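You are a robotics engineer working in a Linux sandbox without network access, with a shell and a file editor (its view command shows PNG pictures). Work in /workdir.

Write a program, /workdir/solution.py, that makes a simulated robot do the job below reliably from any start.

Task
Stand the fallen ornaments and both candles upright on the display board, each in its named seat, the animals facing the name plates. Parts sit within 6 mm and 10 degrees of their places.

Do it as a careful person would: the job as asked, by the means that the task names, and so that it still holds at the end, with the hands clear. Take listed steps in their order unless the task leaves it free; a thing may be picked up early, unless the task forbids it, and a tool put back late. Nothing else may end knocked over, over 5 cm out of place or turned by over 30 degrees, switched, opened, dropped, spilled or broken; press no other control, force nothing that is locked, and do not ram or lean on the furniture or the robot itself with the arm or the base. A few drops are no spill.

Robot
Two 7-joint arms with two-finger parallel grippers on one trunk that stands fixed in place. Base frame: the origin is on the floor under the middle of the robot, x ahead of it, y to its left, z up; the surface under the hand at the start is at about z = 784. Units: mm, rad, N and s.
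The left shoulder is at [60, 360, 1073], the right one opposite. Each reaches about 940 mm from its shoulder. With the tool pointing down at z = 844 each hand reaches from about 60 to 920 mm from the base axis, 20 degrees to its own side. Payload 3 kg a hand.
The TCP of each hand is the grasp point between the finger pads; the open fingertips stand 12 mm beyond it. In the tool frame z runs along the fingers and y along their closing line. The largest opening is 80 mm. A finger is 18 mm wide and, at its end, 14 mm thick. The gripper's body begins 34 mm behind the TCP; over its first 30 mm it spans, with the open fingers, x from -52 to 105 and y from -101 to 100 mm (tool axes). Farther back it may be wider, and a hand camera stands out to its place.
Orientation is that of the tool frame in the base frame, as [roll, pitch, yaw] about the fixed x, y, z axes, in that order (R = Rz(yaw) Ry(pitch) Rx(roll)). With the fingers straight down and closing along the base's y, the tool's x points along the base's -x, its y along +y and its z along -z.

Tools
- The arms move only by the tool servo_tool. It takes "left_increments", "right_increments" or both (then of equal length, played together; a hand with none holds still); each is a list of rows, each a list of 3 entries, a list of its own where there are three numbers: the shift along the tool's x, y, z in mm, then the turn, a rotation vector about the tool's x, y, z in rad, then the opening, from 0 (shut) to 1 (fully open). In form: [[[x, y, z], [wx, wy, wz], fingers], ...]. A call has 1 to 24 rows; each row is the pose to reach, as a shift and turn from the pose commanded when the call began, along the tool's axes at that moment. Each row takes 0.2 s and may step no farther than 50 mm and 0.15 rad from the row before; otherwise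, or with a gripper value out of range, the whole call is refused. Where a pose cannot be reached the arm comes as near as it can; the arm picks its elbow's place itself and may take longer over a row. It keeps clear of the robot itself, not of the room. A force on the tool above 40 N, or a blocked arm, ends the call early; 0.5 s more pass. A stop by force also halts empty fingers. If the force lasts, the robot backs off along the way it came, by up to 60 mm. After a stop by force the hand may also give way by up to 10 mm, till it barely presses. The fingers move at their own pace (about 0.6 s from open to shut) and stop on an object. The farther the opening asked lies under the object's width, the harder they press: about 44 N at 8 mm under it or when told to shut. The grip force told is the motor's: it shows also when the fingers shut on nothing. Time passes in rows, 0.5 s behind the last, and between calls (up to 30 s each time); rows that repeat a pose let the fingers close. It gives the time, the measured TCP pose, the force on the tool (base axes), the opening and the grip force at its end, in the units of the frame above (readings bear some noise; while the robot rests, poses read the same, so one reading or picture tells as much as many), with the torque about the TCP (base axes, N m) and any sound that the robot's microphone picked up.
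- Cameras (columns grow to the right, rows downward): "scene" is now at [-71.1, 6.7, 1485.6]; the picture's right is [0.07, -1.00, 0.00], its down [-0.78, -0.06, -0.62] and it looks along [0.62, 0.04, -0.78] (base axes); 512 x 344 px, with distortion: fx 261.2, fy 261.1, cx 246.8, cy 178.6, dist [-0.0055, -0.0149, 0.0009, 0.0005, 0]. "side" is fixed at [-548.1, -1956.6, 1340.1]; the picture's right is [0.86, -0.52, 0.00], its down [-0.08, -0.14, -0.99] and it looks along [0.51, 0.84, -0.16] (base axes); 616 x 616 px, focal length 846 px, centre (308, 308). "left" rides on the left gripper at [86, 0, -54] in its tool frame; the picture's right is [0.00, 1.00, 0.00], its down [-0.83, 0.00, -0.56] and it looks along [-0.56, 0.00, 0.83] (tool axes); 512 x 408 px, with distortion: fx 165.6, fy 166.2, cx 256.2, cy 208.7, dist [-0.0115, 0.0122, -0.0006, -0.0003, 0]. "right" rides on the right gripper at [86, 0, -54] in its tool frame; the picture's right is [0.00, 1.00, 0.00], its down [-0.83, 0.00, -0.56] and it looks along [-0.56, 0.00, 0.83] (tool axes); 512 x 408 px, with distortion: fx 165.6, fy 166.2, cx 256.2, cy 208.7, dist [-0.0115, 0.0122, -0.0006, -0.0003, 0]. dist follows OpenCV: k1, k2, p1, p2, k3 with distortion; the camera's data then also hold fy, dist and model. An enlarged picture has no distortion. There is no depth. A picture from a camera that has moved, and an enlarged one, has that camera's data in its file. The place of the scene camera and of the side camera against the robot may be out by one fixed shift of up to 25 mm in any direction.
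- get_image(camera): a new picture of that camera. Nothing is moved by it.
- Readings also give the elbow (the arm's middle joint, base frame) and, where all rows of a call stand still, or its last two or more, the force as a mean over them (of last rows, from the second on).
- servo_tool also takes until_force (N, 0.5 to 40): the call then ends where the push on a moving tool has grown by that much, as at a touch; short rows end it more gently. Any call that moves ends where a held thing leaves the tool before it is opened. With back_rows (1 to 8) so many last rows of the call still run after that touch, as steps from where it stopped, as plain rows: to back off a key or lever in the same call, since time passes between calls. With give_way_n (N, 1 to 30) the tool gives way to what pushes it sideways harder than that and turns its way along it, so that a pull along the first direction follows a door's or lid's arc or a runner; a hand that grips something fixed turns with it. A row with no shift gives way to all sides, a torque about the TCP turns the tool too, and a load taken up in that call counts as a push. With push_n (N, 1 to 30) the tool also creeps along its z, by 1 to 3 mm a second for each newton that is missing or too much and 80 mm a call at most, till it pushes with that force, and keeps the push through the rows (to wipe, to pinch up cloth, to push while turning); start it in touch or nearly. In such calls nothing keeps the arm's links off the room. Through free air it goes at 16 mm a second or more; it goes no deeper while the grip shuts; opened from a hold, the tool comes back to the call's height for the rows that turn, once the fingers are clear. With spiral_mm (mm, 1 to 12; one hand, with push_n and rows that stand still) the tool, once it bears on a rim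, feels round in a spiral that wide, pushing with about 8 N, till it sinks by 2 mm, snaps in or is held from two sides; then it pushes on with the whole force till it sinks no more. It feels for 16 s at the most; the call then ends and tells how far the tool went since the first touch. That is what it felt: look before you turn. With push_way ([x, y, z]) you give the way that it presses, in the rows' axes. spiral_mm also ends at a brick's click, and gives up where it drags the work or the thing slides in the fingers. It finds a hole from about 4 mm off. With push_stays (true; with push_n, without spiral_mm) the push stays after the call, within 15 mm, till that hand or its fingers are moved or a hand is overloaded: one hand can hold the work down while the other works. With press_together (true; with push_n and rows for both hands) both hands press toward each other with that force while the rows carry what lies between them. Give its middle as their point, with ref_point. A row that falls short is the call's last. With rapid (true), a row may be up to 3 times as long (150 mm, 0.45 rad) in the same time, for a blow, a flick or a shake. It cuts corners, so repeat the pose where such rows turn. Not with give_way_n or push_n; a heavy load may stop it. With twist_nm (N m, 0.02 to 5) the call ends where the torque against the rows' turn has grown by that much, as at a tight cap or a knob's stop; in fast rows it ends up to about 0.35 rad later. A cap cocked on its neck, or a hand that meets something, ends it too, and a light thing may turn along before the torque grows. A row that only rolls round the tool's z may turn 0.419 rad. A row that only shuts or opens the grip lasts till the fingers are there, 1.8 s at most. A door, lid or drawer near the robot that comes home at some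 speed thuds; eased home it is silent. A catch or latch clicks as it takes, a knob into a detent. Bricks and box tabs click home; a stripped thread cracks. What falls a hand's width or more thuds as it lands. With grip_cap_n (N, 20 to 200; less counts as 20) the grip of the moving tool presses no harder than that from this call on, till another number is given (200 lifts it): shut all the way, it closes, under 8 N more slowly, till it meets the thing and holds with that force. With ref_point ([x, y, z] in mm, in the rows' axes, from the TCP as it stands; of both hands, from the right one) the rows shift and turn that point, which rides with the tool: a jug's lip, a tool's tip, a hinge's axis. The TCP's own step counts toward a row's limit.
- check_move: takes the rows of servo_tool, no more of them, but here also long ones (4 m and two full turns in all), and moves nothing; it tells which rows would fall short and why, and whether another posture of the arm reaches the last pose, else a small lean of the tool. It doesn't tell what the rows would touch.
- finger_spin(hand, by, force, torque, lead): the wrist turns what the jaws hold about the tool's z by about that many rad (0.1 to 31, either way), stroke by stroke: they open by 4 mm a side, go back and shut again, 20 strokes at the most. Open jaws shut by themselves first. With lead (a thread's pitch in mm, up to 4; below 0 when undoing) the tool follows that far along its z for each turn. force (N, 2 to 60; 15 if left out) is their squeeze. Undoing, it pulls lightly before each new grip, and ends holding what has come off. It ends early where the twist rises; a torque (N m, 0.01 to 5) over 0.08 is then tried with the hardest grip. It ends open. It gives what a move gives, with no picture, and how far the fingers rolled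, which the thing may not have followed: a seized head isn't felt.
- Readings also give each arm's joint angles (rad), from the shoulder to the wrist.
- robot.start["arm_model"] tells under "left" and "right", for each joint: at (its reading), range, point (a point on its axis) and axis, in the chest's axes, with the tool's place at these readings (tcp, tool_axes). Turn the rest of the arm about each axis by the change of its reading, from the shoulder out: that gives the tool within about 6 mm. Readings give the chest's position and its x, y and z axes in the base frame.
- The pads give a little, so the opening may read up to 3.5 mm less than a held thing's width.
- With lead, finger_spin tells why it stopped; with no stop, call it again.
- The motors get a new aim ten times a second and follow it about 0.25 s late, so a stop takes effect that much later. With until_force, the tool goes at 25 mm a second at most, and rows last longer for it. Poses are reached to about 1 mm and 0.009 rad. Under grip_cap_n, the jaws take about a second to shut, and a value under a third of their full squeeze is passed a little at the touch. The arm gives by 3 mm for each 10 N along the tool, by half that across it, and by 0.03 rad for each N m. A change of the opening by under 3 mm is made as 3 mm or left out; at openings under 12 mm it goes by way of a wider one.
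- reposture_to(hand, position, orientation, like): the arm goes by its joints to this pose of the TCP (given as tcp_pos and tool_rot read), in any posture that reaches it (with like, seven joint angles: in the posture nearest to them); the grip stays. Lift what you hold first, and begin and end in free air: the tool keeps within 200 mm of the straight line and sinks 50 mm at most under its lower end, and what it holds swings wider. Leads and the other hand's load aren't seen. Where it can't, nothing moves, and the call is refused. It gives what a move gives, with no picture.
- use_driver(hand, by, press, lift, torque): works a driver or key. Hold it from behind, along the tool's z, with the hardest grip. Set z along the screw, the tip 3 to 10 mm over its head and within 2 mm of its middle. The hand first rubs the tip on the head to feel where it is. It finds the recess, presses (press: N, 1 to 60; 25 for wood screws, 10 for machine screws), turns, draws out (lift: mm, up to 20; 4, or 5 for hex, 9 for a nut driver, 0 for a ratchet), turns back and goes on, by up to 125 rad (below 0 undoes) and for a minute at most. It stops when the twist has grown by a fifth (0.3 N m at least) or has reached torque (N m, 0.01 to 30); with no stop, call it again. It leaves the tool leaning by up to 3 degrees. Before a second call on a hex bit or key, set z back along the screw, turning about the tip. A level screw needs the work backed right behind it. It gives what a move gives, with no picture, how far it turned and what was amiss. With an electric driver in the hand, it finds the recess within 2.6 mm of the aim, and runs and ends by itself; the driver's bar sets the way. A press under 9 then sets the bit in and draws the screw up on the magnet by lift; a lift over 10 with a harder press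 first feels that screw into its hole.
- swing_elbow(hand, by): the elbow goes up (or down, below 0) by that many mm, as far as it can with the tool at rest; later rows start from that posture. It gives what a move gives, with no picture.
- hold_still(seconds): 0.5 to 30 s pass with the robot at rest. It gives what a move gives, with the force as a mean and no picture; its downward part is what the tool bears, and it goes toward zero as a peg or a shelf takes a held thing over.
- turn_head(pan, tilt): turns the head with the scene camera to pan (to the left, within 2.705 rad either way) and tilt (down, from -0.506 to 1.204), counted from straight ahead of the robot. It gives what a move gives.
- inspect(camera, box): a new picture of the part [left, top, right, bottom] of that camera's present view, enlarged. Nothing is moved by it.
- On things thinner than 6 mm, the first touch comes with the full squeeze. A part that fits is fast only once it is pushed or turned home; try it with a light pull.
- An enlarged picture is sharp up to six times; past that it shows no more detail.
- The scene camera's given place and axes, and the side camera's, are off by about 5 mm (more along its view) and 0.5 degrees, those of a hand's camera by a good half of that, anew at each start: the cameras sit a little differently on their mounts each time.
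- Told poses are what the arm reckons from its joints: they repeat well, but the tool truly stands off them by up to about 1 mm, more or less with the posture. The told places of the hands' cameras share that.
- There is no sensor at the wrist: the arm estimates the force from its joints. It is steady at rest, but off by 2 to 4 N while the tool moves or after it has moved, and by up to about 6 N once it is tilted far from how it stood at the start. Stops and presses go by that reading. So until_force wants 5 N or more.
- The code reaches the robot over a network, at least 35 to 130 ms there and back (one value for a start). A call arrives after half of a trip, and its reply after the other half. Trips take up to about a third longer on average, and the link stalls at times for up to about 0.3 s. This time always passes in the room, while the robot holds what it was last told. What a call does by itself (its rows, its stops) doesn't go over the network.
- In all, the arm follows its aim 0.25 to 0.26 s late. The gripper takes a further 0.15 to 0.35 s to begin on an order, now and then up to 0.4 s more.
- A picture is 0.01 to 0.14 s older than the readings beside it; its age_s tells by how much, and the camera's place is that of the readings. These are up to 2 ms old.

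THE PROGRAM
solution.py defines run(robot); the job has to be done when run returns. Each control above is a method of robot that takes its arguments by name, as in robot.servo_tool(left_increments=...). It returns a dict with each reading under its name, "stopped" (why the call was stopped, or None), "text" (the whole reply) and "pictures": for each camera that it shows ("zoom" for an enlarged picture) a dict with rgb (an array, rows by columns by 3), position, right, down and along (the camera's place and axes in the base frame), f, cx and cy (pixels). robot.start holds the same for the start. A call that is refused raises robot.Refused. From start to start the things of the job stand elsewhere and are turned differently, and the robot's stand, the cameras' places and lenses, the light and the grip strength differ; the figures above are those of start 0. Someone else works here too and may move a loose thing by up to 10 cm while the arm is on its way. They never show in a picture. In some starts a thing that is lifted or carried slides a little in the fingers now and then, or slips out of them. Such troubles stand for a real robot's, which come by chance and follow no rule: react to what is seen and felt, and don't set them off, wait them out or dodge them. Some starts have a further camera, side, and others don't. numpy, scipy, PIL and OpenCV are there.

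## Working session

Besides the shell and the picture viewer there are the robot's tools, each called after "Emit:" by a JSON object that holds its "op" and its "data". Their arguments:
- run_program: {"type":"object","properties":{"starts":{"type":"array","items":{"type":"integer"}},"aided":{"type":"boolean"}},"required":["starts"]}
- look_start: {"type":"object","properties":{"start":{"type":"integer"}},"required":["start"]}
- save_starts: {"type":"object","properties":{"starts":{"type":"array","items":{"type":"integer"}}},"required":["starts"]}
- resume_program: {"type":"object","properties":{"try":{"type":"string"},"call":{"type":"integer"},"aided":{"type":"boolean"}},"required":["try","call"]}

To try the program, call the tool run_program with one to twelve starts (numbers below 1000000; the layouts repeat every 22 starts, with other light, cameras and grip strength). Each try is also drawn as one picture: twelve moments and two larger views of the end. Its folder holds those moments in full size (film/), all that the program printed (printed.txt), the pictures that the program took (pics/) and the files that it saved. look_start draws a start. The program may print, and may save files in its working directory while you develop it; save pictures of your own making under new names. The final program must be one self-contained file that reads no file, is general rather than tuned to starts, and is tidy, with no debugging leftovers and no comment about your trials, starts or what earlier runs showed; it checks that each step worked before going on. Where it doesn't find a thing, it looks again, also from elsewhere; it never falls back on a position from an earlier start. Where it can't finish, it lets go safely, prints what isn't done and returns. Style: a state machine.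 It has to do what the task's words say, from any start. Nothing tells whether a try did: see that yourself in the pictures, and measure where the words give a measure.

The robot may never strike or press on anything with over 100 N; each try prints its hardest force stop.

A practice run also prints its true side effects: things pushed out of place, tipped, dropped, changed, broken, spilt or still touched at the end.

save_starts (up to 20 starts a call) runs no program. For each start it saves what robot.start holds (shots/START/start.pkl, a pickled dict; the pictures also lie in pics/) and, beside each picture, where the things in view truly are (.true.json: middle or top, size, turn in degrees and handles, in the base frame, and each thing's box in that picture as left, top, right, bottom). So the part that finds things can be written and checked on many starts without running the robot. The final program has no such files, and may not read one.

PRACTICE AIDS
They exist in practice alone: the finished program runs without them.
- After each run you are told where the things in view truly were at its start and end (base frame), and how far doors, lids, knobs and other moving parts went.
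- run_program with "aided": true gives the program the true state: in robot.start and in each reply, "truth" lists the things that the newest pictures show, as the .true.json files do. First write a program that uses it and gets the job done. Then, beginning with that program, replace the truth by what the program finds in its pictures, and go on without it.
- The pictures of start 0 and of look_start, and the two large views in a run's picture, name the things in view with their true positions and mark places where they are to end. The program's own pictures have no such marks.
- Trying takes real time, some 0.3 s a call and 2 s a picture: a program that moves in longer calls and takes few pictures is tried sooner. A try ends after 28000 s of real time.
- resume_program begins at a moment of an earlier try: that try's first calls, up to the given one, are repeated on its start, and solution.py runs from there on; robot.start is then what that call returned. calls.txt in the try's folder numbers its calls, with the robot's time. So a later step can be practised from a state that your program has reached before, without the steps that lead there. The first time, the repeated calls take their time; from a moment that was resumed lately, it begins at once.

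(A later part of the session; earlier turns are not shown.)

```bash
cd /workdir && cat dev/offline.py dev/fake.py dev/record.py dev/e7.py dev/plan0.py; ls; ls runs | tail -20; ls shots | head -50
```

```text
import pickle,sys,time,json,glob
sys.path.insert(0,'/workdir/tools')
from grid import grid
np.set_printoptions(precision=2,suppress=True,linewidth=200)
class OffCam:
    def __init__(s,name): s.name=name; s.error=np.eye(4); s.cast=np.zeros(3); s.hand=name in HANDS
def old_views(run,cams):
    out=[]
    for p in pickle.load(open(f'/workdir/runs/{run}/shots.pkl','rb')):
        if p['cam'] not in cams: continue
        boxes=[]
        for h,T,w in (('left',p['TL'],p['wl']),('right',p['TR'],p['wr'])): boxes+=(Gripper.at(w).in_view if h==p['cam'] else Gripper.at(w).boxes).moved(T)
        v=View(cams[p['cam']],p,boxes,np.vstack([move_balls(T,WRIST_BALLS) for T in (p['TL'],p['TR'])])); v.tag=p['tag']; v.rgb=p['rgb']; out.append(v)
    return out
def draw(v,pts,size=320,zoom=True,cols=None):
    uv=v.pixels(pts)
    if not len(uv): return np.zeros((size,size,3),np.uint8)
    c=(uv.min(0)+uv.max(0))/2; k=size/(np.ptp(uv,axis=0).max()*1.3)
    if not zoom: c=v.size/2; k=size/v.size.max()
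    M=np.array([[k,0,size/2-k*c[0]],[0,k,size/2-k*c[1]]])
    im=cv2.warpAffine(v.rgb[:,:,::-1].copy(),M,(size,size),flags=cv2.INTER_CUBIC); im=cv2.convertScaleAbs(im,alpha=110/max(im.mean(),50))
    for i,u in enumerate(uv@M[:,:2].T+M[:,2]): cv2.circle(im,tuple((u*8).astype(int)),5,(255,0,255) if cols is None or cols[i] else (0,255,0),-1,cv2.LINE_AA,3)
    return im
def six(T): return np.r_[T[:3,3],Rotation.from_matrix(T[:3,:3]).as_euler('xyz',degrees=True)]
def load_rec(run,final=True):
    d=pickle.load(open(glob.glob(f'/workdir/runs/{run}*/rec.pkl')[0],'rb')); cams={n:OffCam(n) for n in('left','right','scene')}
    for n,c in cams.items(): c.error=d['errors'][n]; c.cast=d['casts'][n]
    d['cams']=cams
    def view(i):
        r=d['views'][i]; p=dict(r['picture']); p['rgb']=cv2.imdecode(p['jpg'],1)
        v=View(cams[r['cam']],p,r['boxes'],r['balls']); v.rgb=p['rgb']; v.tag=r['tag']; v.rec=r; v.number=i; return v
    d['view']=view; d['tags']=[(r['cam'],r['tag']) for r in d['views']]
    d['of']=lambda tag,hand: [view(i) for i,(c,t) in enumerate(d['tags']) if t==tag and (c!='scene')==hand]
    return d
def known(d,i,name=None,k=0):
    r=d['views'][i]; P=[p for n,p in r['things'] if n==name]; return P[k]
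def screens_of(d,i,name,k=0):
    r=d['views'][i]; skip=[j for j,(n,p) in enumerate(r['things']) if n==name][k]
    return [move_balls(p,SHAPES[n].balls) for j,(n,p) in enumerate(r['things']) if j!=skip and p is not None]
def show(v,shape,frame,size=280,screens=()):
    p=shape.outline(frame,v.eye)[0]; return draw(v,p,size,cols=v.sees(p,screens))
def true_of(d,name):
    out={}
    for r in d['views']:
        for t in r['truth'] or ():
            if name in t['name'] and 'small' not in t['name'] and 'snuffer' not in t['name']: out[tuple(np.round(np.array(t['centre'])/30))]=t
    return list(out.values())
import pickle
class FakeRefused(Exception): pass
class FakeRobot:
    Refused=FakeRefused
    def __init__(s,n):
        s.start=pickle.load(open(f'/workdir/shots/{n}/start.pkl','rb'))
        import json; s.start['truth']=json.load(open(f'/workdir/shots/{n}/pics/000_scene.true.json'))['things']
        s.r={k:v for k,v in s.start.items() if k not in('pictures','truth','arm_model')}; s.r['stopped']=None
        ch=pose(np.array(s.start['chest axes']).T,s.start['chest position']); s.arm={h:Arm(s.start['arm_model'][h],ch) for h in HANDS}; s.trace=[]
    def T(s,h): return pose(Rotation.from_euler('xyz',s.r[h+'_tool_rot']).as_matrix(),s.r[h+'_tcp_pos'])
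    def set(s,h,T,q):
        s.r[h+'_tcp_pos']=T[:3,3].tolist(); s.r[h+'_tool_rot']=Rotation.from_matrix(T[:3,:3]).as_euler('xyz').tolist(); s.r[h+'_joint angles']=list(q)
    def reposture_to(s,hand,position,orientation,like):
        s.r['time_s']+=1+np.abs(np.array(like)-s.r[hand+'_joint angles']).max()/.6; s.trace.append((hand,np.round(position)))
        s.set(hand,pose(Rotation.from_euler('xyz',orientation).as_matrix(),position),like); return dict(s.r)
    def servo_tool(s,left_increments=None,right_increments=None,**kw):
        for h,rows in (('left',left_increments),('right',right_increments)):
            if rows:
                T=s.T(h)@twist(np.r_[rows[-1][0],rows[-1][1]]); q=s.arm[h].follow(np.array(s.r[h+'_joint angles']),T[None]); s.r['time_s']+=.5+.2*len(rows)
                if q is not None: s.set(h,T,q[0])
                s.r[h+'_width']=80*rows[-1][2]
        return dict(s.r)
    def get_image(s,**k): return dict(s.r)
    inspect=get_image

import pickle,time
np.set_printoptions(precision=2,suppress=True,linewidth=200)
def six(T): return np.r_[T[:3,3],Rotation.from_matrix(T[:3,:3]).as_euler('xyz',degrees=True)]
REC=[]; TAG=['']; LOG=open('log.txt','w')
def log(*a): print(*a,file=LOG,flush=True)
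_vi=View.__init__
def _vinit(s,camera,picture,boxes,balls):
    _vi(s,camera,picture,boxes,balls); c=camera.cell; s.number=len(REC)
    REC.append(dict(picture={**{k:picture[k] for k in('position','right','down','along','f','cx','cy')},'jpg':cv2.imencode('.jpg',picture['rgb'],[cv2.IMWRITE_JPEG_QUALITY,97,cv2.IMWRITE_JPEG_SAMPLING_FACTOR,cv2.IMWRITE_JPEG_SAMPLING_FACTOR_444])[1]},cam=camera.name,boxes=boxes,balls=balls,tag=TAG[0],
      truth=c.readings.get('truth'),error=camera.error.copy(),cast=camera.cast.copy(),board=c.board,time=c.readings['time_s'],
      things=[(t.name,t.pose) for t in c.things],seats=[t.seat and SEATS.index(t.seat) for t in c.things],freshener=c.freshener,hands={n:(h.tool,h.width,h.joints,h.load and h.load.name,h.load_pose) for n,h in c.hands.items()}))
View.__init__=_vinit
def dump(c):
    pickle.dump(dict(views=REC,board=c.board,errors={n:k.error for n,k in c.cameras.items()},casts={n:k.cast for n,k in c.cameras.items()},
       start={k:v for k,v in c.robot.start.items() if k!='pictures'}),open('rec.pkl','wb'))
def near_truth(c,t):
    T=[x for x in c.readings.get('truth') or () if t.name[:5] in x['name'] and 'snuffer' not in x['name']]
    if not T or t.pose is None: return None
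    x=min(T,key=lambda x:np.linalg.norm(x['centre']-t.centre)); return (t.centre-x['centre']).round(1)
_id=identify
def identify(cell,thing,view,place):
    t=time.process_time(); r=_id(cell,thing,view,place); log('   identify',thing.name,view.number,place.round(),round(r[0],2),round(time.process_time()-t,1)); return r
def run(robot):
    c=Cell(robot); t0=time.time()
    try:
        align_cameras(c); log('board',six(c.board),time.time()-t0,c.readings['time_s'])
        survey(c); log('survey',time.time()-t0,c.readings['time_s'],c.freshener is not None and c.freshener[:3,3]); overview(c)
        for t in c.things: log(t.name,t.pose is not None and six(t.pose),near_truth(c,t))
        n=len(REC); survey(c); log('second survey',len(REC)-n,time.time()-t0)
        for t in c.placed():
            TAG[0]=t.name; old=t.pose
            try: v=examine(c,t); log(t.name,six(t.pose),near_truth(c,t),np.array(difference(old,t.pose,t.shape.centre)),round(agreement(t.shape,t.pose,v[0],c.screens(t)),2),v[0].number)
            except Trouble as e: log(t.name,'TROUBLE',e); print(t.name,e)
        overview(c)
    finally: dump(c); log(time.time()-t0)
BASE=None
def layout(n):
    global BASE
    if BASE is None:
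        d=load_rec('016_start13'); BASE=d['views'][-1]['things'],json.load(open('/workdir/shots/13/pics/000_scene.true.json'))['things']
    c=Cell(FakeRobot(n)); T={}
    for f in glob.glob(f'/workdir/shots/{n}/pics/*.true.json'):
        for t in json.load(open(f))['things']: T[t['name'],t.get('tilt',0)<10]=t
    by=T['display board',True]['centre'][1]; c.board=pose(None,(518,by,801))
    for t,(name,p) in zip(c.things,BASE[0]):
        key={'spray':'room spray bottle','candle':'gold candle','flowers':'artificial flower pot'}.get(name,'toy '+name); up=p[2,2]>.7
        a=[x for x in BASE[1] if x['name']==key and (x['tilt']<10)==up][0]; b=T[key,up]
        t.pose=pose(turn(Z,b['yaw']-a['yaw']),b['centre'])@pose(None,-np.array(a['centre']))@p; t.rest=t.pose[:3,:3]
    F=T.get(('air freshener',True)); c.freshener=pose(None,(*F['centre'][:2],784) if F else (850,by+270,784))
    for h in c.hands.values(): c.robot.set(h.name,h.arm.outline(h.home[None])[0][0],h.home)
    c.readings.update(c.robot.r); return c,F is not None
def say(r):
    return f"{r.hand.name[0]} {r.purpose} c{r.cost:.1f} at{r.grasp.tool[:3,3].round()} lean{r.grasp.lean:.0f}/{math.degrees(math.acos(min(1,-r.goal[2,2]))):.0f} w{r.grasp.width:.0f}"
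def play(n):
    c,F=layout(n); print('start',n,'freshener',F)
    for t in c.things:
        for k in range(3):
            t0=time.time(); r=plan_pick(c,t,('seat','stand','pass','lay'))
            if r is None: print('  ',t.name,'NO PLAN'); break
            o=plan_onward(r.hand,t,r.grasp,r.purpose); s=say(r)
            if r.purpose=='pass':
                s+=f" -> at{o.grasp.tool[:3,3].round()} lean{o.grasp.lean:.0f} pc{partners(t.shape,r.grasp)[0][0]:.1f} c{o.cost:.1f}"; o=plan_seating(r.hand.other,t,o.grasp)
            print('  ',t.name,s,f'on{o.cost:.1f} {time.time()-t0:.1f}s'); t.pose,t.seat=o.place,o.seat; t.rest=t.pose[:3,:3]
            if t.seat: break

__pycache__
dev
pics
runs
shots
solution.py
src
start0
tools
viz
006_start0
007_start0
008_start0
009_start0
010_start0
011_start0
012_start0
013_start1
014_start12
014_start18
014_start19
014_start2
014_start27
015_start1
016_start0
016_start11
016_start13
016_start16
016_start21
016_start5
0
1
10
11
12
13
14
15
16
17
18
19
2
20
21
22
23
24
25
26
27
28
29
3
30
31
32
33
34
35
36
37
38
39
4
5
6
7
8
9
```

View /workdir/start0/pics/000_scene.png

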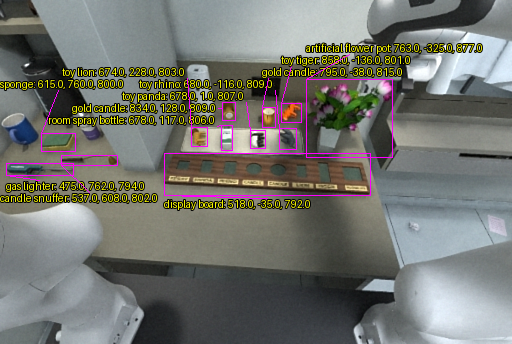

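View /workdir/start0/pics/000_side.png

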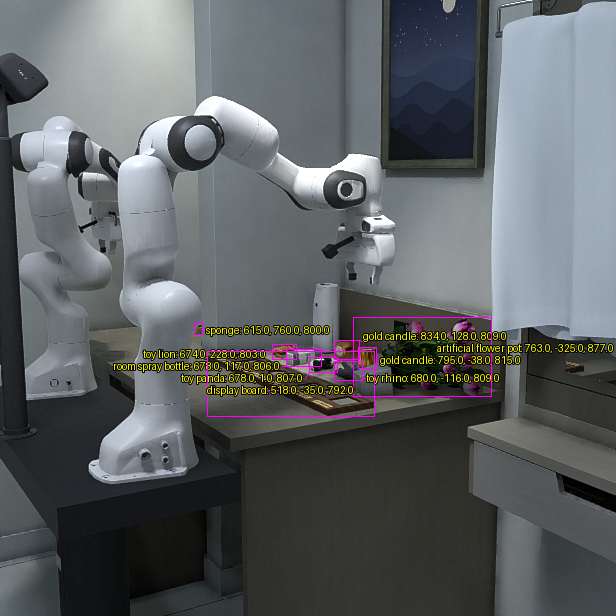

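```bash
cd /workdir && python3 - <<'E'
import json,glob
T={}
for f in glob.glob('shots/0/pics/*.true.json'):
    for t in json.load(open(f))['things']: T[t['name'],tuple(t['centre'])]=t
for k,t in T.items(): print({a:b for a,b in t.items() if a not in('box',)})
E
```

```text
{'name': 'room spray bottle', 'centre': [678.0, 117.0, 806.0], 'size': [36.0, 36.0, 108.0], 'yaw': -84.0, 'tilt': 90, 'foot_top_z': [788.0, 824.0]}
{'name': 'toy panda', 'centre': [678.0, 1.0, 807.0], 'size': [89.0, 36.0, 57.0], 'yaw': -1.0, 'tilt': 103, 'foot_top_z': [780.0, 833.0]}
{'name': 'toy rhino', 'centre': [680.0, -116.0, 809.0], 'size': [103.0, 40.0, 55.0], 'yaw': -170.0, 'tilt': 119, 'foot_top_z': [772.0, 845.0]}
{'name': 'gold candle', 'centre': [834.0, 128.0, 809.0], 'size': [51.0, 51.0, 62.0], 'yaw': -79.0, 'tilt': 89, 'foot_top_z': [780.0, 837.0]}
{'name': 'gold candle', 'centre': [795.0, -38.0, 815.0], 'size': [51.0, 51.0, 62.0], 'yaw': -87.0, 'tilt': 0, 'foot_top_z': [784.0, 846.0]}
{'name': 'toy lion', 'centre': [674.0, 228.0, 803.0], 'size': [102.0, 34.0, 62.0], 'yaw': 7.0, 'tilt': 85, 'foot_top_z': [783.0, 824.0]}
{'name': 'toy tiger', 'centre': [858.0, -136.0, 801.0], 'size': [140.0, 35.0, 60.0], 'yaw': 158.0, 'tilt': 87, 'foot_top_z': [782.0, 820.0]}
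{'name': 'artificial flower pot', 'centre': [763.0, -325.0, 877.0], 'size': [278.0, 215.0, 326.0], 'yaw': -104.0, 'tilt': 84, 'foot_top_z': [752.0, 1001.0]}
{'name': 'lighter trigger', 'centre': [472.0, 793.0, 794.0], 'handles': [[472.0, 789.0, 794.0]], 'moves': 'slides', 'axis': [0.0, 1.0, 0.0], 'now': -0.0, 'shut_open': [0.0, 7.0]}
{'name': 'gas lighter', 'centre': [475.0, 762.0, 794.0], 'size': [235.0, 43.0, 20.0], 'yaw': -90.0, 'tilt': 0, 'foot_top_z': [784.0, 804.0]}
{'name': 'candle snuffer', 'centre': [537.0, 608.0, 802.0], 'size': [204.0, 27.0, 36.0], 'yaw': -88.0, 'tilt': 0, 'foot_top_z': [784.0, 820.0]}
{'name': 'display board', 'centre': [518.0, -35.0, 792.0], 'size': [680.0, 130.0, 17.0], 'yaw': -90.0, 'tilt': 0, 'foot_top_z': [784.0, 801.0]}
{'name': 'sponge', 'centre': [615.0, 760.0, 800.0], 'corners': [[651.0, 720.0, 787.0], [639.0, 808.0, 787.0], [579.0, 800.0, 801.0], [592.0, 711.0, 813.0]], 'top_z': 816.0}
```

```bash
cd /workdir && python3 - <<'E'
import cv2,numpy as np,pickle
s=pickle.load(open('shots/0/start.pkl','rb'))
a=s['pictures']['scene']['rgb'][:,:,::-1]; b=s['pictures']['side']['rgb'][:,:,::-1]
A=cv2.resize(a[0:230,300:512],None,fx=4,fy=4,interpolation=cv2.INTER_CUBIC); A=cv2.convertScaleAbs(A,alpha=1.5)
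B=cv2.resize(b[250:557,420:616],None,fx=3,fy=3,interpolation=cv2.INTER_CUBIC)[:920]; B=cv2.convertScaleAbs(B,alpha=1.3)
cv2.imwrite('viz/m.png',np.hstack([A,B]))
E
```

```text
(no output)
```

View /workdir/viz/m.png

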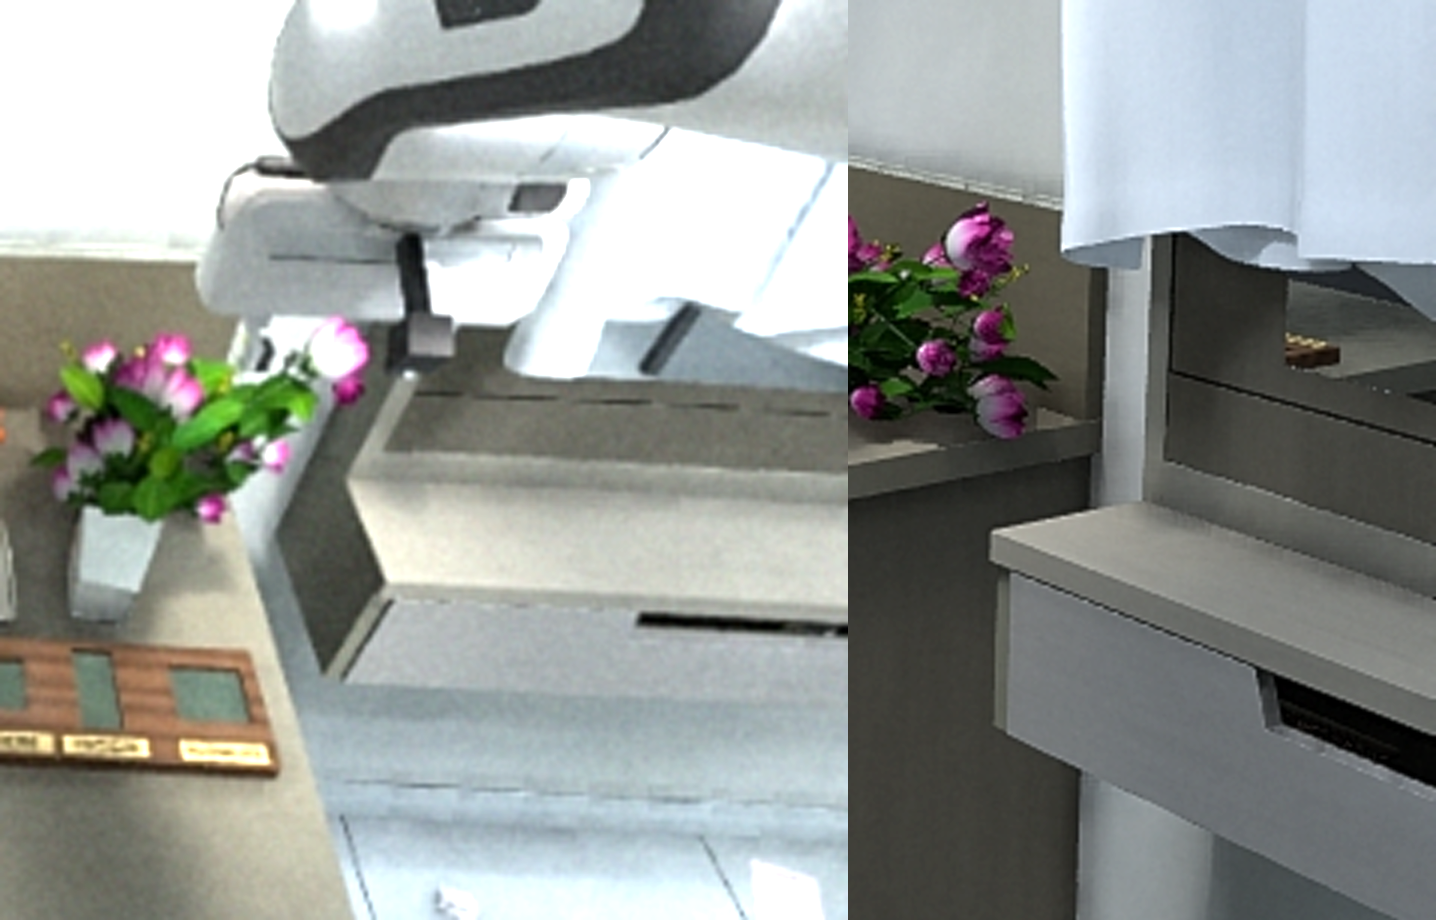

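```bash
cd /workdir && python3 - <<'E'
import cv2,numpy as np,pickle
s=pickle.load(open('shots/0/start.pkl','rb'))
def ray(c,u):
    p=s['pictures'][c]; d=np.array(p['right'])*(u[0]-p['cx'])/p['f']+np.array(p['down'])*(u[1]-p['cy'])/p['f']+np.array(p['along']); return np.array(p['position']),d/np.linalg.norm(d)
def tri(a,b):
    A=np.zeros((3,3));B=np.zeros(3)
    R=[ray('scene',a),ray('side',b)]
    for o,d in R: M=np.eye(3)-np.outer(d,d);A+=M;B+=M@o
    x=np.linalg.solve(A,B); return x.round(), (x-(518,-35,801)).round(),[np.linalg.norm(np.cross(x-o,d)).round() for o,d in R]
print(tri((396.7,145.8),(467.7,427)));print(tri((387.5,120),(518.7,417)));print(tri((425.8,90.5),(491.7,335)))
print('table corner',tri((349,104),(502,391)))
print('flower',tri((385,86),(466,329)))
E
cat > /tmp/p.py <<'E'
for n in range(22):
    c,F=layout(n); t=c.things[-1]; b=move_balls(inverse(c.board),t.balls)
    P=inverse(c.board)@t.pose
    print(n,six(P).round(), 'x max',(b[:,0]+b[:,3]).max().round(),'y min',(b[:,1]-b[:,3]).min().round(),'zmax',(b[:,2]+b[:,3]).max().round(), 'tiger',six(inverse(c.board)@c.things[-2].pose).round())
E
cat dev/plan0.py /tmp/p.py > /tmp/q.py; tools/run.sh /tmp/q.py
```

```text
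(array([ 730., -542.,  747.]), array([ 212., -507.,  -54.]), [np.float64(6.0), np.float64(6.0)])
(array([ 889., -546.,  748.]), array([ 371., -511.,  -53.]), [np.float64(4.0), np.float64(4.0)])
(array([ 781., -559.,  963.]), array([ 263., -524.,  162.]), [np.float64(2.0), np.float64(2.0)])
table corner (array([ 980., -391.,  761.]), array([ 462., -356.,  -40.]), [np.float64(7.0), np.float64(7.0)])
flower (array([ 816., -433.,  952.]), array([ 298., -398.,  151.]), [np.float64(2.0), np.float64(2.0)])
0 [ 103. -211.   11.  -20.   83.  -34.] x max 444.0 y min -441.0 zmax 211.0 tiger [ 330. -128.   -2.   91.    6.  156.]
1 [ 103. -211.   11.  -20.   83.  -34.] x max 444.0 y min -441.0 zmax 211.0 tiger [ 330. -108.   -2.   91.    6.  169.]
2 [ 103. -211.   11.  -20.   83.  -34.] x max 444.0 y min -441.0 zmax 211.0 tiger [ 326. -115.   -2.   91.    6.  162.]
3 [ 103. -211.   11.  -20.   83.  -34.] x max 444.0 y min -441.0 zmax 211.0 tiger [ 327. -139.   -2.   91.    6.  163.]
4 [ 103. -211.   11.  -20.   83.  -34.] x max 444.0 y min -441.0 zmax 211.0 tiger [ 333. -116.   -2.   91.    6.  154.]
5 [ 103. -211.   11.  -20.   83.  -34.] x max 444.0 y min -441.0 zmax 211.0 tiger [ 344. -122.   -2.   91.    6.  163.]
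6 [ 103. -211.   11.  -20.   83.  -34.] x max 444.0 y min -441.0 zmax 211.0 tiger [ 335. -118.   -2.   91.    6.  172.]
7 [ 103. -211.   11.  -20.   83.  -34.] x max 444.0 y min -441.0 zmax 211.0 tiger [ 323. -116.   -2.   91.    6.  146.]
8 [ 103. -211.   11.  -20.   83.  -34.] x max 444.0 y min -441.0 zmax 211.0 tiger [ 342. -128.   -2.   91.    6.  155.]
9 [ 103. -211.   11.  -20.   83.  -34.] x max 444.0 y min -441.0 zmax 211.0 tiger [ 324. -137.   -2.   91.    6.  157.]
10 [ 103. -211.   11.  -20.   83.  -34.] x max 444.0 y min -441.0 zmax 211.0 tiger [ 343. -122.   -2.   91.    6.  173.]
11 [ 103. -211.   11.  -20.   83.  -34.] x max 444.0 y min -441.0 zmax 211.0 tiger [ 337. -139.   -2.   91.    6.  167.]
12 [ 103. -211.   11.  -20.   83.  -34.] x max 444.0 y min -441.0 zmax 211.0 tiger [ 334. -122.   -2.   91.    6.  153.]
13 [ 103. -211.   11.  -20.   83.  -34.] x max 444.0 y min -441.0 zmax 211.0 tiger [ 329. -100.   -2.   91.    6.  166.]
14 [ 103. -211.   11.  -20.   83.  -34.] x max 444.0 y min -441.0 zmax 211.0 tiger [ 334. -121.   -2.   91.    6.  152.]
15 [ 103. -211.   11.  -20.   83.  -34.] x max 444.0 y min -441.0 zmax 211.0 tiger [337. -85.  -2.  91.   6. 172.]
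16 [ 103. -211.   11.  -20.   83.  -34.] x max 444.0 y min -441.0 zmax 211.0 tiger [ 330. -145.   -2.   91.    6.  169.]
17 [ 103. -211.   11.  -20.   83.  -34.] x max 444.0 y min -441.0 zmax 211.0 tiger [ 334. -128.   -2.   91.    6.  160.]
18 [ 103. -211.   11.  -20.   83.  -34.] x max 444.0 y min -441.0 zmax 211.0 tiger [ 348. -130.   -2.   91.    6.  165.]
19 [ 103. -211.   11.  -20.   83.  -34.] x max 444.0 y min -441.0 zmax 211.0 tiger [ 330. -129.   -2.   91.    6.  166.]
20 [ 103. -211.   11.  -20.   83.  -34.] x max 444.0 y min -441.0 zmax 211.0 tiger [ 332. -127.   -2.   91.    6.  161.]
21 [ 103. -211.   11.  -20.   83.  -34.] x max 444.0 y min -441.0 zmax 211.0 tiger [ 338. -116.   -2.   91.    6.  152.]
```

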